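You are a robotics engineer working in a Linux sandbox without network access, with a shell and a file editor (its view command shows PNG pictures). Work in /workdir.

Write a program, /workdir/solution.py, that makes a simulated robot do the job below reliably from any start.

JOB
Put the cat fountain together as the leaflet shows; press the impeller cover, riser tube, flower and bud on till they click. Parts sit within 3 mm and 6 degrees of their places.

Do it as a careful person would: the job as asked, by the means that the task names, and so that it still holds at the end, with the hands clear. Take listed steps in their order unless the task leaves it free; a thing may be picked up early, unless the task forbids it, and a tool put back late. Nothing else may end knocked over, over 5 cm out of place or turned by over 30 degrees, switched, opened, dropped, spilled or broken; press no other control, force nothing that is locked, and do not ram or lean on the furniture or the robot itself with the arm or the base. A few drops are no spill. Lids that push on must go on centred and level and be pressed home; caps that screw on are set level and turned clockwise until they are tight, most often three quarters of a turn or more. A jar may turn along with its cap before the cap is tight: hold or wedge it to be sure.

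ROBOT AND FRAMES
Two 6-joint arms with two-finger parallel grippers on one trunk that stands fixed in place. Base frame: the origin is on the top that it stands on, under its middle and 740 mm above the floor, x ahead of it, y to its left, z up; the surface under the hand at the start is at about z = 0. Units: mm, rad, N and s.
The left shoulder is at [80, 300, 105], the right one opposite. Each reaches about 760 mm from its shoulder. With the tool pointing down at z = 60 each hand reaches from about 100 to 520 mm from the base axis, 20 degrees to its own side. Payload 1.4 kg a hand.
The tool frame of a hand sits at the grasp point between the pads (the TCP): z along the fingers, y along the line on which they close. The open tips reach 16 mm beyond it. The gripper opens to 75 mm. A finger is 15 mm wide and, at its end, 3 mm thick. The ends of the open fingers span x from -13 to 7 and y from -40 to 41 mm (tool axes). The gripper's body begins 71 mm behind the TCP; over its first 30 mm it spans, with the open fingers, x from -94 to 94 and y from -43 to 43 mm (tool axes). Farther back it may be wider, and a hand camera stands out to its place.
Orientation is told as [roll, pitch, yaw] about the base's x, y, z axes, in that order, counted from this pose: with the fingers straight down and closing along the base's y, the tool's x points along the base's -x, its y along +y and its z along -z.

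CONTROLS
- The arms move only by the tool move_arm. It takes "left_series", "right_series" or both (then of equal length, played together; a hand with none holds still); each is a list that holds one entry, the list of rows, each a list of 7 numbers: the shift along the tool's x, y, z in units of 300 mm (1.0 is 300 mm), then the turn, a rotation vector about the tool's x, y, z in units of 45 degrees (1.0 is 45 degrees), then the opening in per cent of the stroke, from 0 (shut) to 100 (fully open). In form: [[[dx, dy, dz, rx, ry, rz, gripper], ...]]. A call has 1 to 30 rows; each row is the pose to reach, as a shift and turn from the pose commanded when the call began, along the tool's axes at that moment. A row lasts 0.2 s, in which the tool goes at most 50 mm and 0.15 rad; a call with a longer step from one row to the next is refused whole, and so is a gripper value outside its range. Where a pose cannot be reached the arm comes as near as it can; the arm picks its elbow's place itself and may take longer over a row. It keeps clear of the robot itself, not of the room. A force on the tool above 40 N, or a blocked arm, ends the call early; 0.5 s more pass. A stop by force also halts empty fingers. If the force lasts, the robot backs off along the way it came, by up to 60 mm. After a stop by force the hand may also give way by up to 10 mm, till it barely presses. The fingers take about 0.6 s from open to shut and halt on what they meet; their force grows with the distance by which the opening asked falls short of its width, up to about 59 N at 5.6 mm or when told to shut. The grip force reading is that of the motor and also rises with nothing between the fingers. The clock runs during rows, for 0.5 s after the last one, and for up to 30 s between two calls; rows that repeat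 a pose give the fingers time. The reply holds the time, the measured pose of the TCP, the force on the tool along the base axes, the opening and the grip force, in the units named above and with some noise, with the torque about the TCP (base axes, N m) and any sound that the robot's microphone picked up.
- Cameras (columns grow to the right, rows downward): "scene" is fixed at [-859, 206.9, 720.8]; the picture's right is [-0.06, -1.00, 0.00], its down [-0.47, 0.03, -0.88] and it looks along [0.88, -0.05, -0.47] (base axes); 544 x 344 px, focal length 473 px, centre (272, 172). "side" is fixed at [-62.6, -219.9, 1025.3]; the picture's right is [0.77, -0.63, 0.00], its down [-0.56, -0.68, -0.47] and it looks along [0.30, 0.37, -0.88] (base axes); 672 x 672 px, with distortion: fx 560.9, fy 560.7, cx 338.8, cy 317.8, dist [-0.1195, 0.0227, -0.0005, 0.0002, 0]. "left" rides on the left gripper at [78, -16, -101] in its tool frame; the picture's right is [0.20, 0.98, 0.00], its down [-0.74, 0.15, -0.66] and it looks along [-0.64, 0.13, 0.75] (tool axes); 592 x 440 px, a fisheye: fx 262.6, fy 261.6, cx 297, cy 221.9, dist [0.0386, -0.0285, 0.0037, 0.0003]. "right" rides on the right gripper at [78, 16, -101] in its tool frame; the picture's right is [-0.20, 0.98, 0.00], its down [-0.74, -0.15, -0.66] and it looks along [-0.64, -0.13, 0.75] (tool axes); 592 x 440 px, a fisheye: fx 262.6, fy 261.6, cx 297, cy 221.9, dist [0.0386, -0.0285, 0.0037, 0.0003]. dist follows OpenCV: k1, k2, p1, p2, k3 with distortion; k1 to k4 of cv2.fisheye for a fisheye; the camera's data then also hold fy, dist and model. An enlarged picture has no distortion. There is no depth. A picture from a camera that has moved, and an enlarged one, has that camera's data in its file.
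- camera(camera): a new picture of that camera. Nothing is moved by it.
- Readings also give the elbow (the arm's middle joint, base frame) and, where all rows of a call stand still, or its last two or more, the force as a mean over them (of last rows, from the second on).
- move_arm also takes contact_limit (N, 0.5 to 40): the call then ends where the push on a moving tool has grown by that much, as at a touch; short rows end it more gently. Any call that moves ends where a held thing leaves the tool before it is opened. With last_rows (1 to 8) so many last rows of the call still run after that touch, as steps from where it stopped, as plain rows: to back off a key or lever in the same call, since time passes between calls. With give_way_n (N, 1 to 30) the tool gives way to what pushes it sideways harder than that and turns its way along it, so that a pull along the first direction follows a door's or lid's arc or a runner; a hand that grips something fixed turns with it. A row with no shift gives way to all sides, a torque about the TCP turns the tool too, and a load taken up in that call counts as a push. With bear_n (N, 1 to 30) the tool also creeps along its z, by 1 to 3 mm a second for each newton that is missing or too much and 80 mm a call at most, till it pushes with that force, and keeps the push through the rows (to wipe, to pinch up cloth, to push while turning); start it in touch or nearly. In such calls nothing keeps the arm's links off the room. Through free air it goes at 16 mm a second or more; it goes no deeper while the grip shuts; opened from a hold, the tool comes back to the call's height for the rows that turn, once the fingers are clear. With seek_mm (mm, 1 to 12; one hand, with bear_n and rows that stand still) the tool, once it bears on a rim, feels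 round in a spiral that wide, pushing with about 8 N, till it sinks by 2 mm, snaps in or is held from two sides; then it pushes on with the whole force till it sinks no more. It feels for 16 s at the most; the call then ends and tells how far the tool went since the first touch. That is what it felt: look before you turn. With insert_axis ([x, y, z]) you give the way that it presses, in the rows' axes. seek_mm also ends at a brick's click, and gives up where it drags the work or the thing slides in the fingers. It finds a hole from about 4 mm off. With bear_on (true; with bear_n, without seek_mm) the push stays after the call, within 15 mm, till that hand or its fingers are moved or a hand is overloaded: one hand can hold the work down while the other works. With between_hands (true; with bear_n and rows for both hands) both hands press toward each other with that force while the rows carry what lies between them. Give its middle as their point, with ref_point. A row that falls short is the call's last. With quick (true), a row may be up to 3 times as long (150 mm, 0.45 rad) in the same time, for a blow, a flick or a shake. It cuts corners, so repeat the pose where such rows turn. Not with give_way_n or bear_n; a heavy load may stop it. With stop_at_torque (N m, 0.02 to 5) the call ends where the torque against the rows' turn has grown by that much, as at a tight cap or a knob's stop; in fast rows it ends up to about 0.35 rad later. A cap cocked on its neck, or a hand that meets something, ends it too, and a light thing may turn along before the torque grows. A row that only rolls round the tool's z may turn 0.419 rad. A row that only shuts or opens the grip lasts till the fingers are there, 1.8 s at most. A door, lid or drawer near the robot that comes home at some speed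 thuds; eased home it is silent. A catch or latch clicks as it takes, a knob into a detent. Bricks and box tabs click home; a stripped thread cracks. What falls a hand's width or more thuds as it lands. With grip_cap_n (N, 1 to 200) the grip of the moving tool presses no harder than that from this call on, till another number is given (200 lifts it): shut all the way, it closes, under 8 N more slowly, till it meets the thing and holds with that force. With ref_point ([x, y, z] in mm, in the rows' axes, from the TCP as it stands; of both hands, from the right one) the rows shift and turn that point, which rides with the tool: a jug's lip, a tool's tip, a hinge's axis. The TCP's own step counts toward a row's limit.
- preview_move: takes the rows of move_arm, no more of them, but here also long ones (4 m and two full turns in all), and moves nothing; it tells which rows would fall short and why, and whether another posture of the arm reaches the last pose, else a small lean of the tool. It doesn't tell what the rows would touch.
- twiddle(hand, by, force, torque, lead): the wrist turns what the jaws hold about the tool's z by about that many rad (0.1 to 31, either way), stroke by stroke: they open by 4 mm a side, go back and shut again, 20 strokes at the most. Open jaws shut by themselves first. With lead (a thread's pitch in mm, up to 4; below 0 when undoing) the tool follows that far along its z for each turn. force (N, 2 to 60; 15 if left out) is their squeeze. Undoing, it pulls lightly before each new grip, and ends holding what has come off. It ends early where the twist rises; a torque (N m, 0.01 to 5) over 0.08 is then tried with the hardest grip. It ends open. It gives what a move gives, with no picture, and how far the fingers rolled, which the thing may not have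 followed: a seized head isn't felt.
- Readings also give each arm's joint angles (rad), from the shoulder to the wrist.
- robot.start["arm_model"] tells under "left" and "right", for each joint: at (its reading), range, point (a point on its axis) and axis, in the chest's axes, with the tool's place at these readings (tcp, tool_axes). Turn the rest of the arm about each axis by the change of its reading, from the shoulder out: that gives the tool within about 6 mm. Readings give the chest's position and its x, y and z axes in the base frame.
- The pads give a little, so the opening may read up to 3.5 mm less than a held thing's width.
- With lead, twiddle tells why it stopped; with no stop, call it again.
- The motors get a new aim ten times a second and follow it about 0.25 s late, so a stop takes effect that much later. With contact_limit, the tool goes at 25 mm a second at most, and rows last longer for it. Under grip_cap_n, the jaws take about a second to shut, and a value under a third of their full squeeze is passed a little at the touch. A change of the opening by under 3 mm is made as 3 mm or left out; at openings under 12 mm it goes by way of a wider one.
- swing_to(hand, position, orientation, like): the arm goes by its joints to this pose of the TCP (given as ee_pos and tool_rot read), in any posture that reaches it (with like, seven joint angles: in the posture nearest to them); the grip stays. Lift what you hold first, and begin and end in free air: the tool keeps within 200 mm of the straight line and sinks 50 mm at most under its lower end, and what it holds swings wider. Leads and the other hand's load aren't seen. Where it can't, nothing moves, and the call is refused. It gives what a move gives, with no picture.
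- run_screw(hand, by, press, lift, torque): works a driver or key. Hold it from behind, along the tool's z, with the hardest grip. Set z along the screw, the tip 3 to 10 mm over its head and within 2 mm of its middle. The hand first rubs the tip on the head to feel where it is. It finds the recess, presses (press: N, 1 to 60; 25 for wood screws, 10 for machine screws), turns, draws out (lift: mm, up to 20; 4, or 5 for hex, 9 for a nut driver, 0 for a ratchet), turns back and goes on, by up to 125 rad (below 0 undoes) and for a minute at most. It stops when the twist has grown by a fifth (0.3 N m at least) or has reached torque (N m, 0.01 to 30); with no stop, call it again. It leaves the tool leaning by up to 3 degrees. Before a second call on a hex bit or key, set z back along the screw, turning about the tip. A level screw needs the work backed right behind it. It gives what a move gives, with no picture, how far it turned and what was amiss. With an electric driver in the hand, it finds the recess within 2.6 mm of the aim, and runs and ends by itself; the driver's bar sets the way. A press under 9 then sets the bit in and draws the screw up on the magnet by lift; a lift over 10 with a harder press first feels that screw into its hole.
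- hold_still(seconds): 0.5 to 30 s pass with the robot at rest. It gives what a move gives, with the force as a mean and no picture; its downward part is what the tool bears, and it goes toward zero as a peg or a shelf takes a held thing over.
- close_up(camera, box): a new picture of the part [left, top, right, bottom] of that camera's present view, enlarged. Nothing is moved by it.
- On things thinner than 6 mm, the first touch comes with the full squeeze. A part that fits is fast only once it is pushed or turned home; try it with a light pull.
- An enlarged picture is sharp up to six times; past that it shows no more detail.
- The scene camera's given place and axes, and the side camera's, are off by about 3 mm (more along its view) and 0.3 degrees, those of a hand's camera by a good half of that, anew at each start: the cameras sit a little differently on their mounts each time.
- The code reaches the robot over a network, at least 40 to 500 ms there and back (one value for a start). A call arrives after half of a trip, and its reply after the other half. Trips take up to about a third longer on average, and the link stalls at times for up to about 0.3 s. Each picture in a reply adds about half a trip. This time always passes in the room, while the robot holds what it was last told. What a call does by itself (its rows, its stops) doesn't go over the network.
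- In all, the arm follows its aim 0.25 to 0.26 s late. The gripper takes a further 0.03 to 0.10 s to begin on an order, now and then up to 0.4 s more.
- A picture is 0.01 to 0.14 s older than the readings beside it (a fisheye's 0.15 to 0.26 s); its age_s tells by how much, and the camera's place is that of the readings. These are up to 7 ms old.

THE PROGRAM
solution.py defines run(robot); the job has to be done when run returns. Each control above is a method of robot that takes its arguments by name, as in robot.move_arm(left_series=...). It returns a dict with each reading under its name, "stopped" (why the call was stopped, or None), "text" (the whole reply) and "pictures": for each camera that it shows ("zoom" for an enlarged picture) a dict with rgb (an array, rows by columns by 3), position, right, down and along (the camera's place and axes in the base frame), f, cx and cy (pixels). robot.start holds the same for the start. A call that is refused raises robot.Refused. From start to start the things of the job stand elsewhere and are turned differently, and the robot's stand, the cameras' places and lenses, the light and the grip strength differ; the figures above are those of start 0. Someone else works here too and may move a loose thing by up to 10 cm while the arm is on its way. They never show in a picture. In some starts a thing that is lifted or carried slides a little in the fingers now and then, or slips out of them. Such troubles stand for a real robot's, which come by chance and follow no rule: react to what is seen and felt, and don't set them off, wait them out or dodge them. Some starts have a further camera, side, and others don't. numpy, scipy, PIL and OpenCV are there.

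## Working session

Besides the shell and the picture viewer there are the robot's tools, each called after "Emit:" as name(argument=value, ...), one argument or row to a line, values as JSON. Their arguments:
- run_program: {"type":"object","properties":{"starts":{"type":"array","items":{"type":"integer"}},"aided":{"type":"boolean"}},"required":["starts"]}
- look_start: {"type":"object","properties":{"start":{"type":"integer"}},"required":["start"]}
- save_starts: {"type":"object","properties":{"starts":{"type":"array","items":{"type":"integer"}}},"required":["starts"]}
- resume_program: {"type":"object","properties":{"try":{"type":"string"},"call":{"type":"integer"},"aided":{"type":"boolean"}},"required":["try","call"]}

Start 0 reads:
time_s: 0.0
left_ee_pos: [396.7, 293.8, 117.6]
left_tool_rot: [-0.014, 0.005, 0.005]
left_ft_force: [0.4, 0.2, 0.5]
left_torque: [0.01, 0.01, -0.01]
left_opening: 74.9
left_grasp_force: 0.1
left_joint angles: [0.01, 0.429, 0.0, 1.332, 1.386, 1.557, 0.014]
left_elbow: [190.2, 299.0, 345.0]
right_ee_pos: [397.8, -293.3, 124.7]
right_tool_rot: [0.012, 0.01, -0.003]
right_ft_force: [0.4, 0.1, 0.1]
right_torque: [0.01, 0.01, 0.02]
right_opening: 74.9
right_grasp_force: 0.1
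right_joint angles: [0.012, 0.443, 0.0, 1.285, 1.426, 1.559, 0.016]
right_elbow: [193.1, -298.0, 344.0]
chest position: [-0.0, -0.2, 105.0]
chest axes: [[1.0, 0.0, 0.0], [0.0, 1.0, 0.0], [0.0, 0.0, 1.0]]
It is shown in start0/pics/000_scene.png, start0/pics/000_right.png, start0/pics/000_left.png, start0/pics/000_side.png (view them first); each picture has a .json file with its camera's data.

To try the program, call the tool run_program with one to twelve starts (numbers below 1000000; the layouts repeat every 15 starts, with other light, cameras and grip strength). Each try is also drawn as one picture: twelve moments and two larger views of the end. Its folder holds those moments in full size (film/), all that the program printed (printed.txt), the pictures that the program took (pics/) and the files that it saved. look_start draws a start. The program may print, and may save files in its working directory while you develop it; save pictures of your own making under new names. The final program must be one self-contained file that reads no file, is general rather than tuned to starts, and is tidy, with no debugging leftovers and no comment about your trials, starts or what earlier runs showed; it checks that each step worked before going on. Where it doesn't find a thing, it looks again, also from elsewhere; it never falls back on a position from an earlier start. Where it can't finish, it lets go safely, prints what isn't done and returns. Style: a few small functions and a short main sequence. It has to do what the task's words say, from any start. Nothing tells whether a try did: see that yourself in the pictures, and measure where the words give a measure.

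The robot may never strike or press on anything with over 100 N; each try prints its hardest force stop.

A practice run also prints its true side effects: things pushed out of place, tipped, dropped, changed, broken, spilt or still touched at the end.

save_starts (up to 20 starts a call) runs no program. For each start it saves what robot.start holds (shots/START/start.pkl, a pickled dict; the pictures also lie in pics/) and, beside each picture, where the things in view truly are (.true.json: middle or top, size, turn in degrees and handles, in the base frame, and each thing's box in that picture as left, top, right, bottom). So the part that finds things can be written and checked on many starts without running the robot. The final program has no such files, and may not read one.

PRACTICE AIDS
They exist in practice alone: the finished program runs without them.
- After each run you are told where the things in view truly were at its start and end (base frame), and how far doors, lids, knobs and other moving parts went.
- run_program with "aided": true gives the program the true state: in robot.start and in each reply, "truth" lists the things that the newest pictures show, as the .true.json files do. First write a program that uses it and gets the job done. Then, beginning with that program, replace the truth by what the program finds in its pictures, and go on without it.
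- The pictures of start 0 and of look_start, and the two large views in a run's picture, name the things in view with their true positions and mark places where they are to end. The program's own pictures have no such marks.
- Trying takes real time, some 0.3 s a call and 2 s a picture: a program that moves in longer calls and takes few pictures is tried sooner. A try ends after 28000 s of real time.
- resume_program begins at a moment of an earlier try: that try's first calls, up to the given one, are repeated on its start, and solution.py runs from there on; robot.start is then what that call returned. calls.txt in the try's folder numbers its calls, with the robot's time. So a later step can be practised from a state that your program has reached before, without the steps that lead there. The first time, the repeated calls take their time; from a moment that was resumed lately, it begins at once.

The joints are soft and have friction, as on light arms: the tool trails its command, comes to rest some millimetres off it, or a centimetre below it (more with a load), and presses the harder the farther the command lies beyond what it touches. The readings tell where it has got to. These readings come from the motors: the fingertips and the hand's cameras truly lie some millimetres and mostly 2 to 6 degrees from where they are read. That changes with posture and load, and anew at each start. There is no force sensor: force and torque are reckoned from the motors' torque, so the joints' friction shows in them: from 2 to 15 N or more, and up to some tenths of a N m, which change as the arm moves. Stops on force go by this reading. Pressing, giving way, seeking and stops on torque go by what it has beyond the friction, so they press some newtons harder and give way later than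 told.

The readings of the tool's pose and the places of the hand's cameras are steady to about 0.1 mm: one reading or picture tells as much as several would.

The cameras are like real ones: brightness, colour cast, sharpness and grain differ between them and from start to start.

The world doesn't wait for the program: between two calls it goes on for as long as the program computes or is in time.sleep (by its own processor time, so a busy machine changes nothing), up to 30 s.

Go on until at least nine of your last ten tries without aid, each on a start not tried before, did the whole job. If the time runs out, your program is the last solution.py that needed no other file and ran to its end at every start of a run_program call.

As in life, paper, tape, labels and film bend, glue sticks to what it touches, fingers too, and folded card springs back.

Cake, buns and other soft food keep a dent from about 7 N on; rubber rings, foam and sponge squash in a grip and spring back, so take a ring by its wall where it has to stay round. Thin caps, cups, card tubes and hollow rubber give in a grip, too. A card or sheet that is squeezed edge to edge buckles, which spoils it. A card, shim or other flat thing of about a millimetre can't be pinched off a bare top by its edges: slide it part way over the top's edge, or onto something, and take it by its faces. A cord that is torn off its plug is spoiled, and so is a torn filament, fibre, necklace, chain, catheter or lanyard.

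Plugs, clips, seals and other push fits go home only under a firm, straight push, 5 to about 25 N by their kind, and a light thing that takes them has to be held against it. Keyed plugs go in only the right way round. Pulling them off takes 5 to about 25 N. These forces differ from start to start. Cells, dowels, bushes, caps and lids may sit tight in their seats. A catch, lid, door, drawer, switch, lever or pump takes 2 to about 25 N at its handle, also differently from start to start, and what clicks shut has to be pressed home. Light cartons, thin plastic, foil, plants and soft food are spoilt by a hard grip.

```bash
cd /workdir; ls -laR . | head -50; cat start0/pics/*.json; nproc; free -g; python3 -c "import cv2,scipy,numpy;print(cv2.__version__,scipy.__version__,numpy.__version__)"; python3 --version; pip list 2>/dev/null
```

```text
.:
total 16
drwxr-xr-x  4 agent agent 4096 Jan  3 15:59 .
drwxr-xr-x 22 root  root  4096 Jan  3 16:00 ..
drwxr-xr-x  2 agent agent 4096 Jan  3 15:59 pics
drwxr-xr-x  3 agent agent 4096 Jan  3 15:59 start0

./pics:
total 8
drwxr-xr-x 2 agent agent 4096 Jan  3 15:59 .
drwxr-xr-x 4 agent agent 4096 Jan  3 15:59 ..

./start0:
total 12
drwxr-xr-x 3 agent agent 4096 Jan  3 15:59 .
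drwxr-xr-x 4 agent agent 4096 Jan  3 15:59 ..
drwxr-xr-x 2 agent agent 4096 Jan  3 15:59 pics

./start0/pics:
total 1716
drwxr-xr-x 2 agent agent   4096 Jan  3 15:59 .
drwxr-xr-x 3 agent agent   4096 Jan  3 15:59 ..
-rw-r--r-- 1 agent agent    271 Jan  1  1970 000_left.json
-rw-r--r-- 1 agent agent 384698 Jan  1  1970 000_left.png
-rw-r--r-- 1 agent agent    271 Jan  1  1970 000_right.json
-rw-r--r-- 1 agent agent 365916 Jan  1  1970 000_right.png
-rw-r--r-- 1 agent agent    196 Jan  1  1970 000_scene.json
-rw-r--r-- 1 agent agent 289941 Jan  1  1970 000_scene.png
-rw-r--r-- 1 agent agent    273 Jan  1  1970 000_side.json
-rw-r--r-- 1 agent agent 684671 Jan  1  1970 000_side.png
{"position": [320.0, 278.2, 219.3], "right": [-0.2053, 0.9786, -0.0118], "down": [0.7408, 0.1633, 0.6515], "along": [0.6395, 0.125, -0.7585], "f": 262.6, "cx": 297.0, "cy": 221.9, "fy": 261.6, "dist": [0.0386, -0.0285, 0.0037, 0.0003], "model": "fisheye", "age_s": 0.189}{"position": [320.3, -277.7, 226.4], "right": [0.2085, 0.978, 0.0113], "down": [0.7443, -0.1662, 0.647], "along": [0.6346, -0.1264, -0.7624], "f": 262.6, "cx": 297.0, "cy": 221.9, "fy": 261.6, "dist": [0.0386, -0.0285, 0.0037, 0.0003], "model": "fisheye", "age_s": 0.174}{"position": [-859.0, 206.9, 720.8], "right": [-0.0572, -0.9984, 0.0], "down": [-0.4707, 0.027, -0.8819], "along": [0.8804, -0.0505, -0.4715], "f": 472.6, "cx": 272.0, "cy": 172.0, "age_s": 0.032}{"position": [-62.6, -219.9, 1025.3], "right": [0.774, -0.6332, 0.0], "down": [-0.5582, -0.6823, -0.472], "along": [0.2989, 0.3653, -0.8816], "f": 560.9, "cx": 338.8, "cy": 317.8, "fy": 560.7, "dist": [-0.1195, 0.0227, -0.0005, 0.0002, 0], "model": "radial", "age_s": 0.05}2
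               total        used        free      shared  buff/cache   available
Mem:               3           0           3           0           0           3
Swap:              0           0           0
4.12.0 1.16.1 2.3.5
Python 3.13.15
```

View /workdir/start0/pics/000_scene.png

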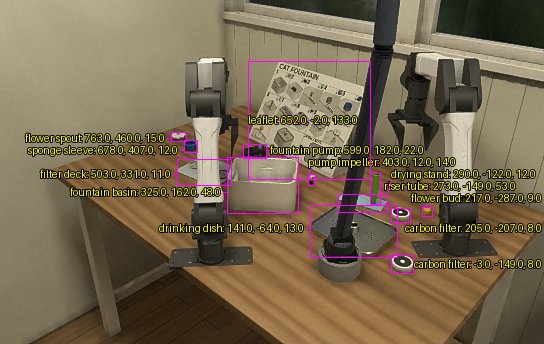

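View /workdir/start0/pics/000_side.png

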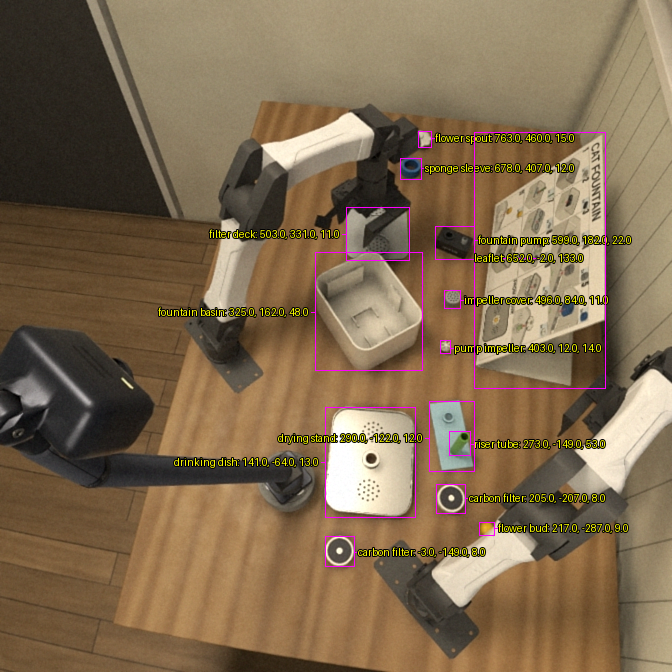

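View /workdir/start0/pics/000_left.png

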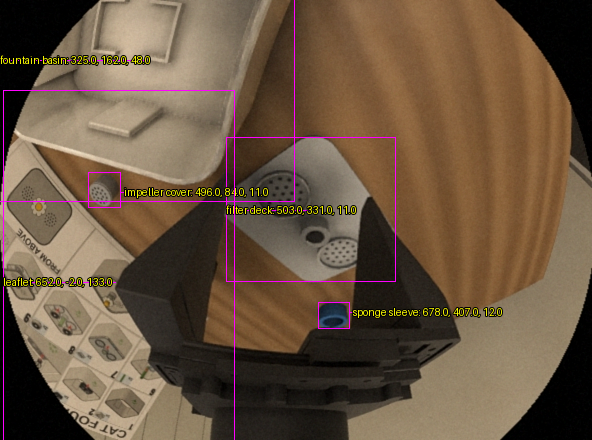

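View /workdir/start0/pics/000_right.png

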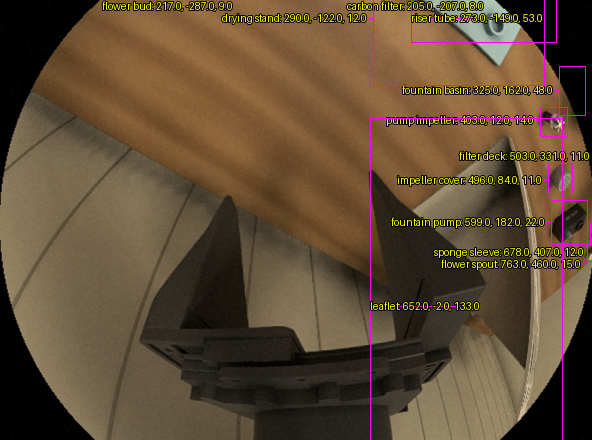

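Emit:
save_starts(
  starts=[0,1,2,3,4,5,6,7,8,9,10,11,12,13,14],
)

```text
shots/0: start.pkl, pics/000_scene.true.json, pics/000_right.true.json, pics/000_left.true.json, pics/000_side.true.json
shots/1: start.pkl, pics/000_scene.true.json, pics/000_right.true.json, pics/000_left.true.json, pics/000_side.true.json
shots/2: start.pkl, pics/000_scene.true.json, pics/000_right.true.json, pics/000_left.true.json, pics/000_side.true.json
shots/3: start.pkl, pics/000_scene.true.json, pics/000_right.true.json, pics/000_left.true.json, pics/000_side.true.json
shots/4: start.pkl, pics/000_scene.true.json, pics/000_right.true.json, pics/000_left.true.json, pics/000_side.true.json
shots/5: start.pkl, pics/000_scene.true.json, pics/000_right.true.json, pics/000_left.true.json, pics/000_side.true.json
shots/6: start.pkl, pics/000_scene.true.json, pics/000_right.true.json, pics/000_left.true.json, pics/000_side.true.json
shots/7: start.pkl, pics/000_scene.true.json, pics/000_right.true.json, pics/000_left.true.json, pics/000_side.true.json
shots/8: start.pkl, pics/000_scene.true.json, pics/000_right.true.json, pics/000_left.true.json, pics/000_side.true.json
shots/9: start.pkl, pics/000_scene.true.json, pics/000_right.true.json, pics/000_left.true.json, pics/000_side.true.json
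shots/10: start.pkl, pics/000_scene.true.json, pics/000_right.true.json, pics/000_left.true.json, pics/000_side.true.json
shots/11: start.pkl, pics/000_scene.true.json, pics/000_right.true.json, pics/000_left.true.json, pics/000_side.true.json
shots/12: start.pkl, pics/000_scene.true.json, pics/000_right.true.json, pics/000_left.true.json, pics/000_side.true.json
shots/13: start.pkl, pics/000_scene.true.json, pics/000_right.true.json, pics/000_left.true.json, pics/000_side.true.json
shots/14: start.pkl, pics/000_scene.true.json, pics/000_right.true.json, pics/000_left.true.json, pics/000_side.true.json
```

```bash
cd /workdir; cat > solution.py <<'E'
import numpy as np, cv2, pickle
def run(robot):
    s=robot.start
    print({k:(v if k not in('pictures',) else list(v)) for k,v in s.items()})
    r=robot.close_up(camera='scene',box=[240,55,380,190])
    print({k:(v if k not in('pictures',) else {a:{x:(y if x!='rgb' else y.shape) for x,y in b.items()} for a,b in v.items()}) for k,v in r.items()})
    r=robot.close_up(camera='side',box=[470,125,610,265])
    r=robot.close_up(camera='side',box=[470,245,610,385])
    print([m for m in dir(robot)])
E
```

```text
(no output)
```

Emit:
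run_program(
  starts=[0],
  aided=true,
)

```text
start 0: the program ran to its end; ended at 2 s after 3 calls; force stops 0; side effects: none; picture: runs/002_start0/film.png
truly, at the start (base frame, mm): fountain basin middle [325.0, 162.0, 48.0], turned 81.0 degrees; fountain pump middle [599.0, 182.0, 22.0], turned -67.0 degrees; pump impeller middle [403.0, 12.0, 14.0], turned 173.0 degrees; sponge sleeve middle [678.0, 407.0, 12.0], turned -2.0 degrees; filter deck middle [503.0, 331.0, 11.0], turned -130.0 degrees; carbon filter middle [205.0, -207.0, 8.0], turned 1.0 degrees; carbon filter middle [-3.0, -149.0, 8.0], turned 156.0 degrees; drinking dish middle [141.0, -64.0, 13.0], turned -135.0 degrees; impeller cover middle [496.0, 84.0, 11.0], turned -98.0 degrees; riser tube middle [273.0, -149.0, 53.0], turned -123.0 degrees; flower spout middle [763.0, 460.0, 15.0], turned -174.0 degrees; flower bud middle [217.0, -287.0, 9.0], turned -126.0 degrees; drying stand middle [290.0, -122.0, 12.0], turned -123.0 degrees; leaflet middle [652.0, -2.0, 133.0], turned -143.0 degrees
truly, at the end (base frame, mm): fountain basin middle [325.0, 162.0, 48.0], turned 81.0 degrees; fountain pump middle [599.0, 182.0, 22.0], turned -67.0 degrees; pump impeller middle [403.0, 12.0, 14.0], turned 173.0 degrees; sponge sleeve middle [678.0, 407.0, 12.0], turned -2.0 degrees; filter deck middle [503.0, 331.0, 11.0], turned -130.0 degrees; carbon filter middle [205.0, -207.0, 8.0], turned 1.0 degrees; carbon filter middle [-3.0, -149.0, 8.0], turned 156.0 degrees; drinking dish middle [141.0, -64.0, 13.0], turned -135.0 degrees; impeller cover middle [496.0, 84.0, 11.0], turned -98.0 degrees; riser tube middle [273.0, -149.0, 53.0], turned -123.0 degrees;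 flower spout middle [763.0, 460.0, 15.0], turned -174.0 degrees; flower bud middle [217.0, -287.0, 9.0], turned -126.0 degrees; drying stand middle [290.0, -122.0, 12.0], turned -123.0 degrees; leaflet middle [652.0, -2.0, 133.0], turned -143.0 degrees
, 42.0, 44.0], 'yaw': -67.0, 'tilt': 0, 'foot_top_z': [0.0, 44.0]}, {'name': 'pump impeller', 'centre': [403.0, 12.0, 14.0], 'size': [20.0, 20.0, 28.0], 'yaw': 173.0, 'tilt': 0, 'foot_top_z': [0.0, 28.0]}, {'name': 'sponge sleeve', 'centre': [678.0, 407.0, 12.0], 'size': [47.0, 47.0, 24.0], 'yaw': -2.0, 'tilt': 0, 'foot_top_z': [0.0, 24.0]}, {'name': 'filter deck', 'centre': [503.0, 331.0, 11.0], 'size': [179.0, 139.0, 22.0], 'yaw': -130.0, 'tilt': 0, 'foot_top_z': [0.0, 22.0]}, {'name': 'carbon filter', 'centre': [205.0, -207.0, 8.0], 'size': [49.0, 49.0, 16.0], 'yaw': 1.0, 'tilt': 0, 'foot_top_z': [0.0, 16.0]}, {'name': 'carbon filter', 'centre': [-3.0, -149.0, 8.0], 'size': [49.0, 49.0, 16.0], 'yaw': 156.0, 'tilt': 0, 'foot_top_z': [0.0, 16.0]}, {'name': 'drinking dish', 'centre': [141.0, -64.0, 13.0], 'size': [194.0, 154.0, 25.0], 'yaw': -135.0, 'tilt': 0, 'foot_top_z': [0.0, 25.0]}, {'name': 'impeller cover', 'centre': [496.0, 84.0, 11.0], 'size': [32.0, 32.0, 21.0], 'yaw': -98.0, 'tilt': 0, 'foot_top_z': [0.0, 21.0]}, {'name': 'riser tube', 'centre': [273.0, -149.0, 53.0], 'size': [18.0, 18.0, 94.0], 'yaw': -123.0, 'tilt': 0, 'foot_top_z': [6.0, 100.0]}, {'name': 'flower spout', 'centre': [763.0, 460.0, 15.0], 'size': [52.0, 52.0, 29.0], 'yaw': -174.0, 'tilt': 0, 'foot_top_z': [0.0, 29.0]}, {'name': 'flower bud', 'centre': [217.0, -287.0, 9.0], 'size': [23.0, 23.0, 18.0], 'yaw': -126.0, 'tilt': 0, 'foot_top_z': [0.0, 18.0]}, {'name': 'drying stand', 'centre': [290.0, -122.0, 12.0], 'size': [130.0, 60.0, 24.0], 'yaw':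 -123.0, 'tilt': 0, 'foot_top_z': [0.0, 24.0]}, {'name': 'leaflet', 'centre': [652.0, -2.0, 133.0], 'size': [420.0, 193.0, 265.0], 'yaw': -143.0, 'tilt': 0, 'foot_top_z': [0.0, 265.0]}], 'pictures': {'zoom': {'position': array([-859. ,  206.9,  720.8]), 'right': array([-0.0572, -0.9984,  0.    ]), 'down': array([-0.4707,  0.027 , -0.8819]), 'along': array([ 0.8804, -0.0505, -0.4715]), 'f': 1204.2, 'cx': 175.2, 'cy': 298.1, 'age_s': 0.044, 'rgb': (344, 544, 3)}}}
['Refused', '__class__', '__copy__', '__deepcopy__', '__delattr__', '__dict__', '__dir__', '__doc__', '__eq__', '__firstlineno__', '__format__', '__ge__', '__getattr__', '__getattribute__', '__getstate__', '__gt__', '__hash__', '__init__', '__init_subclass__', '__le__', '__lt__', '__module__', '__ne__', '__new__', '__reduce__', '__reduce_ex__', '__repr__', '__setattr__', '__sizeof__', '__static_attributes__', '__str__', '__subclasshook__', '__weakref__', '_answer', '_n', 'start']
```

```bash
cd /workdir; ls -R runs | head -50; cat runs/002_start0/printed.txt | head -c 9000; echo; cat runs/002_start0/calls.txt; cat shots/0/pics/000_side.true.json
```

```text
runs:
002_start0

runs/002_start0:
calls.txt
film
film.png
pics
printed.txt
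solution.py

runs/002_start0/film:
00_0s.png
01_0s.png
02_0s.png
03_0s.png
04_0s.png
05_0s.png
06_2s.png
07_2s.png
08_2s.png
09_2s.png
10_2s.png
11_2s.png

runs/002_start0/pics:
000_left.json
000_left.png
000_right.json
000_right.png
000_scene.json
000_scene.png
000_side.json
000_side.png
001_zoom.json
001_zoom.png
002_zoom.json
002_zoom.png
003_zoom.json
003_zoom.png
{'stopped': None, 'text': 'time_s: 0.0\nleft_ee_pos: [396.7, 293.8, 117.6]\nleft_tool_rot: [-0.014, 0.005, 0.005]\nleft_ft_force: [0.4, 0.2, 0.5]\nleft_torque: [0.01, 0.01, -0.01]\nleft_opening: 74.9\nleft_grasp_force: 0.1\nleft_joint angles: [0.01, 0.429, 0.0, 1.332, 1.386, 1.557, 0.014]\nleft_elbow: [190.2, 299.0, 345.0]\nright_ee_pos: [397.8, -293.3, 124.7]\nright_tool_rot: [0.012, 0.01, -0.003]\nright_ft_force: [0.4, 0.1, 0.1]\nright_torque: [0.01, 0.01, 0.02]\nright_opening: 74.9\nright_grasp_force: 0.1\nright_joint angles: [0.012, 0.443, 0.0, 1.285, 1.426, 1.559, 0.016]\nright_elbow: [193.1, -298.0, 344.0]\nchest position: [-0.0, -0.2, 105.0]\nchest axes: [[1.0, 0.0, 0.0], [0.0, 1.0, 0.0], [0.0, 0.0, 1.0]]', 'time_s': 0.0, 'left_ee_pos': [396.7, 293.8, 117.6], 'left_tool_rot': [-0.014, 0.005, 0.005], 'left_ft_force': [0.4, 0.2, 0.5], 'left_torque': [0.01, 0.01, -0.01], 'left_opening': 74.9, 'left_grasp_force': 0.1, 'left_joint angles': [0.01, 0.429, 0.0, 1.332, 1.386, 1.557, 0.014], 'left_elbow': [190.2, 299.0, 345.0], 'right_ee_pos': [397.8, -293.3, 124.7], 'right_tool_rot': [0.012, 0.01, -0.003], 'right_ft_force': [0.4, 0.1, 0.1], 'right_torque': [0.01, 0.01, 0.02], 'right_opening': 74.9, 'right_grasp_force': 0.1, 'right_joint angles': [0.012, 0.443, 0.0, 1.285, 1.426, 1.559, 0.016], 'right_elbow': [193.1, -298.0, 344.0], 'chest position': [-0.0, -0.2, 105.0], 'chest axes': [[1.0, 0.0, 0.0], [0.0, 1.0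, 0.0], [0.0, 0.0, 1.0]], 'truth': [{'name': 'fountain basin', 'centre': [325.0, 162.0, 48.0], 'size': [190.0, 150.0, 96.0], 'yaw': 81.0, 'tilt': 0, 'foot_top_z': [0.0, 96.0]}, {'name': 'fountain pump', 'centre': [599.0, 182.0, 22.0], 'size': [74.0, 42.0, 44.0], 'yaw': -67.0, 'tilt': 0, 'foot_top_z': [0.0, 44.0]}, {'name': 'pump impeller', 'centre': [403.0, 12.0, 14.0], 'size': [20.0, 20.0, 28.0], 'yaw': 173.0, 'tilt': 0, 'foot_top_z': [0.0, 28.0]}, {'name': 'sponge sleeve', 'centre': [678.0, 407.0, 12.0], 'size': [47.0, 47.0, 24.0], 'yaw': -2.0, 'tilt': 0, 'foot_top_z': [0.0, 24.0]}, {'name': 'filter deck', 'centre': [503.0, 331.0, 11.0], 'size': [179.0, 139.0, 22.0], 'yaw': -130.0, 'tilt': 0, 'foot_top_z': [0.0, 22.0]}, {'name': 'carbon filter', 'centre': [205.0, -207.0, 8.0], 'size': [49.0, 49.0, 16.0], 'yaw': 1.0, 'tilt': 0, 'foot_top_z': [0.0, 16.0]}, {'name': 'carbon filter', 'centre': [-3.0, -149.0, 8.0], 'size': [49.0, 49.0, 16.0], 'yaw': 156.0, 'tilt': 0, 'foot_top_z': [0.0, 16.0]}, {'name': 'drinking dish', 'centre': [141.0, -64.0, 13.0], 'size': [194.0, 154.0, 25.0], 'yaw': -135.0, 'tilt': 0, 'foot_top_z': [0.0, 25.0]}, {'name': 'impeller cover', 'centre': [496.0, 84.0, 11.0], 'size': [32.0, 32.0, 21.0], 'yaw': -98.0, 'tilt': 0, 'foot_top_z': [0.0, 21.0]}, {'name': 'riser tube', 'centre': [273.0, -149.0, 53.0], 'size': [18.0, 18.0, 94.0], 'yaw': -123.0, 'tilt': 0, 'foot_top_z': [6.0, 100.0]}, {'name': 'flower spout', 'centre': [763.0, 460.0, 15.0], 'size': [52.0, 52.0, 29.0], 'yaw': -174.0, 'tilt': 0, 'foot_top_z': [0.0, 29.0]}, {'name': 'flower bud', 'centre': [217.0, -287.0, 9.0], 'size': [23.0, 23.0, 18.0], 'yaw': -126.0, 'tilt': 0, 'foot_top_z': [0.0, 18.0]}, {'name': 'drying stand', 'centre': [290.0, -122.0, 12.0], 'size': [130.0, 60.0, 24.0], 'yaw': -123.0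, 'tilt': 0, 'foot_top_z': [0.0, 24.0]}, {'name': 'leaflet', 'centre': [652.0, -2.0, 133.0], 'size': [420.0, 193.0, 265.0], 'yaw': -143.0, 'tilt': 0, 'foot_top_z': [0.0, 265.0]}], 'pictures': ['scene', 'right', 'left', 'side'], 'arm_model': {'left': {'at': [0.00995, 0.43005, 0.0, 1.33169, 1.38527, 1.55683, 0.01431], 'range': [[-2.58309, 3.01942], [-1.53589, 2.05949], [0.0, 0.0], [0.03491, 3.05433], [-1.53589, 1.53589], [0.03491, 3.10669], [-2.05949, 2.05949]], 'point': [[60.0, 300.0, -40.9], [80.0, 299.8, 0.0], [80.0, 299.8, 0.0], [190.1, 298.7, 240.0], [442.0, 296.2, 252.4], [481.1, 295.8, 178.2], [441.4, 295.7, 143.1]], 'axis': [[0.0, 0.0, -1.0], [0.0099, 1.0, 0.0], [0.0, 0.0, 0.0], [0.0099, 1.0, 0.0], [0.0099, 1.0, 0.0], [0.9999, -0.0099, -0.0053], [0.0055, 0.014, 0.9999]], 'slides': [False, False, False, False, False, False, False], 'tcp': [396.7, 293.7, 12.4], 'tool_axes': [[-1.0, -0.0044, 0.0055], [-0.0045, 0.9999, -0.0139], [-0.0055, -0.014, -0.9999]]}, 'right': {'at': [0.01152, 0.44331, 0.0, 1.28421, 1.42506, 1.55788, 0.01518], 'range': [[-2.58309, 3.01942], [-1.53589, 2.05949], [0.0, 0.0], [0.03491, 3.05433], [-1.53589, 1.53589], [0.03491, 3.10669], [-2.05949, 2.05949]], 'point': [[60.0, -300.0, -40.9], [80.0, -299.7, 0.0], [80.0, -299.7, 0.0], [193.2, -298.4, 238.5], [444.6, -295.5, 259.5], [483.3, -295.1, 185.1], [443.4, -295.1, 150.3]], 'axis': [[0.0, 0.0, 1.0], [-0.0115, 0.9999, 0.0], [0.0, 0.0, 0.0], [-0.0115, 0.9999, 0.0], [-0.0115, 0.9999, 0.0], [-0.9999, -0.0115, 0.0111], [-0.0112, 0.0128, -0.9999]], 'slides': [False, False, False, False, False, False, False], 'tcp': [397.9, -293.3, 19.8], 'tool_axes': [[-0.9999, 0.0036, 0.0112], [0.0037, 0.9999, 0.0128], [-0.0112, 0.0128, -0.9999]]}}}
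{'stopped': None, 'text': '2.55 times; it has an f, cx and cy of its own', '2.55 times; it has an f, cx and cy of its own': '', 'truth': [{'name': 'fountain basin', 'centre': [325.0, 162.0, 48.0], 'size': [190.0, 150.0, 96.0], 'yaw': 81.0, 'tilt': 0, 'foot_top_z': [0.0, 96.0]}, {'name': 'fountain pump', 'centre': [599.0, 182.0, 22.0], 'size': [74.0, 42.0, 44.0], 'yaw': -67.0, 'tilt': 0, 'foot_top_z': [0.0, 44.0]}, {'name': 'pump impeller', 'centre': [403.0, 12.0, 14.0], 'size': [20.0, 20.0, 28.0], 'yaw': 173.0, 'tilt': 0, 'foot_top_z': [0.0, 28.0]}, {'name': 'sponge sleeve', 'centre': [678.0, 407.0, 12.0], 'size': [47.0, 47.0, 24.0], 'yaw': -2.0, 'tilt': 0, 'foot_top_z': [0.0, 24.0]}, {'name': 'filter deck', 'centre': [503.0, 331.0, 11.0], 'size': [179.0, 139.0, 22.0], 'yaw': -130.0, 'tilt': 0, 'foot_top_z': [0.0, 22.0]}, {'name': 'carbon filter', 'centre': [205.0, -207.0, 8.0], 'size': [49.0, 49.0, 16.0], 'yaw': 1.0, 'tilt': 0, 'foot_top_z': [0.0, 16.0]}, {'name': 'carbon filter', 'centre': [-3.0, -149.0, 8.0], 'size': [49.0, 49.0, 16.0], 'yaw': 156.0, 'tilt': 0, 'foot_top_z': [0.0, 16.0]}, {'name': 'drinking dish', 'centre': [141.0, -64.0, 13.0], 'size': [194.0, 154.0, 25.0], 'yaw': -135.0, 'tilt': 0, 'foot_top_z': [0.0, 25.0]}, {'name': 'impeller cover', 'centre': [496.0, 84.0, 11.0], 'size': [32.0, 32.0, 21.0], 'yaw': -98.0, 'tilt': 0, 'foot_top_z': [0.0, 21.0]}, {'name': 'riser tube', 'centre': [273.0, -149.0, 53.0], 'size': [18.0, 18.0, 94.0], 'yaw': -123.0, 'tilt': 0, 'foot_top_z': [6.0, 100.0]}, {'name': 'flower spout', 'centre': [763.0, 460.0, 15.0], 'size': [52.0, 52.0, 29.0], 'yaw': -174.0, 'tilt': 0, 'foot_top_z': [0.0, 29.0]}, {'name': 'flower bud', 'centre': [217.0, -287.0, 9.0], 'size': [23.0, 23.0, 18.0], 'yaw': -126.0, 'tilt': 0, 'foot_top_z': [0.0, 18.0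]}, {'name': 'drying stand', 'centre': [290.0, -122.0, 12.0], 'size': [130.0, 60.0, 24.0], 'yaw': -123.0, 'tilt': 0, 'foot_top_z': [0.0, 24.0]}, {'name': 'leaflet', 'centre': [652.0, -2.0, 133.0], 'size': [420.0, 193.0, 265.0], 'yaw': -143.0, 'tilt': 0, 'foot_top_z': [0.0, 265.0]}], 'pictures': {'zoom': {'position': array([-859. ,  206.9,  720.8]), 'right': array([-0.0572, -0.9984,  0.    ]), 'down': array([-0.4707,  0.027 , -0.8819]), 'along': array([ 0.8804, -0.0505, -0.4715]), 'f': 1204.2, 'cx': 175.2, 'cy': 298.1, 'age_s': 0.044, 'rgb': (344, 544, 3)}}}
['Refused', '__class__', '__copy__', '__deepcopy__', '__delattr__', '__dict__', '__dir__', '__doc__', '__eq__', '__firstlineno__', '__format__', '__ge__', '__getattr__', '__getattribute__', '__getstate__', '__gt__', '__hash__', '__init__', '__init_subclass__', '__le__', '__lt__', '__module__', '__ne__', '__new__', '__reduce__', '__reduce_ex__', '__repr__', '__setattr__', '__sizeof__', '__static_attributes__', '__str__', '__subclasshook__', '__weakref__', '_answer', '_n', 'start']

1 0.3 s close_up
2 0.8 s close_up
3 1.4 s close_up
{"time_s": 0.0, "things": [{"name": "fountain basin", "centre": [325.0, 162.0, 48.0], "size": [190.0, 150.0, 96.0], "yaw": 81.0, "tilt": 0, "foot_top_z": [0.0, 96.0], "box": [315, 252, 422, 370]}, {"name": "fountain pump", "centre": [599.0, 182.0, 22.0], "size": [74.0, 42.0, 44.0], "yaw": -67.0, "tilt": 0, "foot_top_z": [0.0, 44.0], "box": [435, 226, 474, 259]}, {"name": "pump impeller", "centre": [403.0, 12.0, 14.0], "size": [20.0, 20.0, 28.0], "yaw": 173.0, "tilt": 0, "foot_top_z": [0.0, 28.0], "box": [440, 340, 450, 353]}, {"name": "sponge sleeve", "centre": [678.0, 407.0, 12.0], "size": [47.0, 47.0, 24.0], "yaw": -2.0, "tilt": 0, "foot_top_z": [0.0, 24.0], "box": [400, 158, 421, 179]}, {"name":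 "filter deck", "centre": [503.0, 331.0, 11.0], "size": [179.0, 139.0, 22.0], "yaw": -130.0, "tilt": 0, "foot_top_z": [0.0, 22.0], "box": [346, 207, 409, 260]}, {"name": "carbon filter", "centre": [205.0, -207.0, 8.0], "size": [49.0, 49.0, 16.0], "yaw": 1.0, "tilt": 0, "foot_top_z": [0.0, 16.0], "box": [436, 484, 465, 513]}, {"name": "carbon filter", "centre": [-3.0, -149.0, 8.0], "size": [49.0, 49.0, 16.0], "yaw": 156.0, "tilt": 0, "foot_top_z": [0.0, 16.0], "box": [325, 536, 354, 566]}, {"name": "drinking dish", "centre": [141.0, -64.0, 13.0], "size": [194.0, 154.0, 25.0], "yaw": -135.0, "tilt": 0, "foot_top_z": [0.0, 25.0], "box": [325, 407, 415, 517]}, {"name": "impeller cover", "centre": [496.0, 84.0, 11.0], "size": [32.0, 32.0, 21.0], "yaw": -98.0, "tilt": 0, "foot_top_z": [0.0, 21.0], "box": [444, 290, 460, 308]}, {"name": "riser tube", "centre": [273.0, -149.0, 53.0], "size": [18.0, 18.0, 94.0], "yaw": -123.0, "tilt": 0, "foot_top_z": [6.0, 100.0], "box": [449, 431, 470, 455]}, {"name": "flower spout", "centre": [763.0, 460.0, 15.0], "size": [52.0, 52.0, 29.0], "yaw": -174.0, "tilt": 0, "foot_top_z": [0.0, 29.0], "box": [418, 131, 431, 147]}, {"name": "flower bud", "centre": [217.0, -287.0, 9.0], "size": [23.0, 23.0, 18.0], "yaw": -126.0, "tilt": 0, "foot_top_z": [0.0, 18.0], "box": [479, 522, 494, 535]}, {"name": "drying stand", "centre": [290.0, -122.0, 12.0], "size": [130.0, 60.0, 24.0], "yaw": -123.0, "tilt": 0, "foot_top_z": [0.0, 24.0], "box": [429, 401, 474, 471]}, {"name": "leaflet", "centre": [652.0, -2.0, 133.0], "size": [420.0, 193.0, 265.0], "yaw": -143.0, "tilt": 0, "foot_top_z": [0.0, 265.0], "box": [474, 132, 605, 388]}]}
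```

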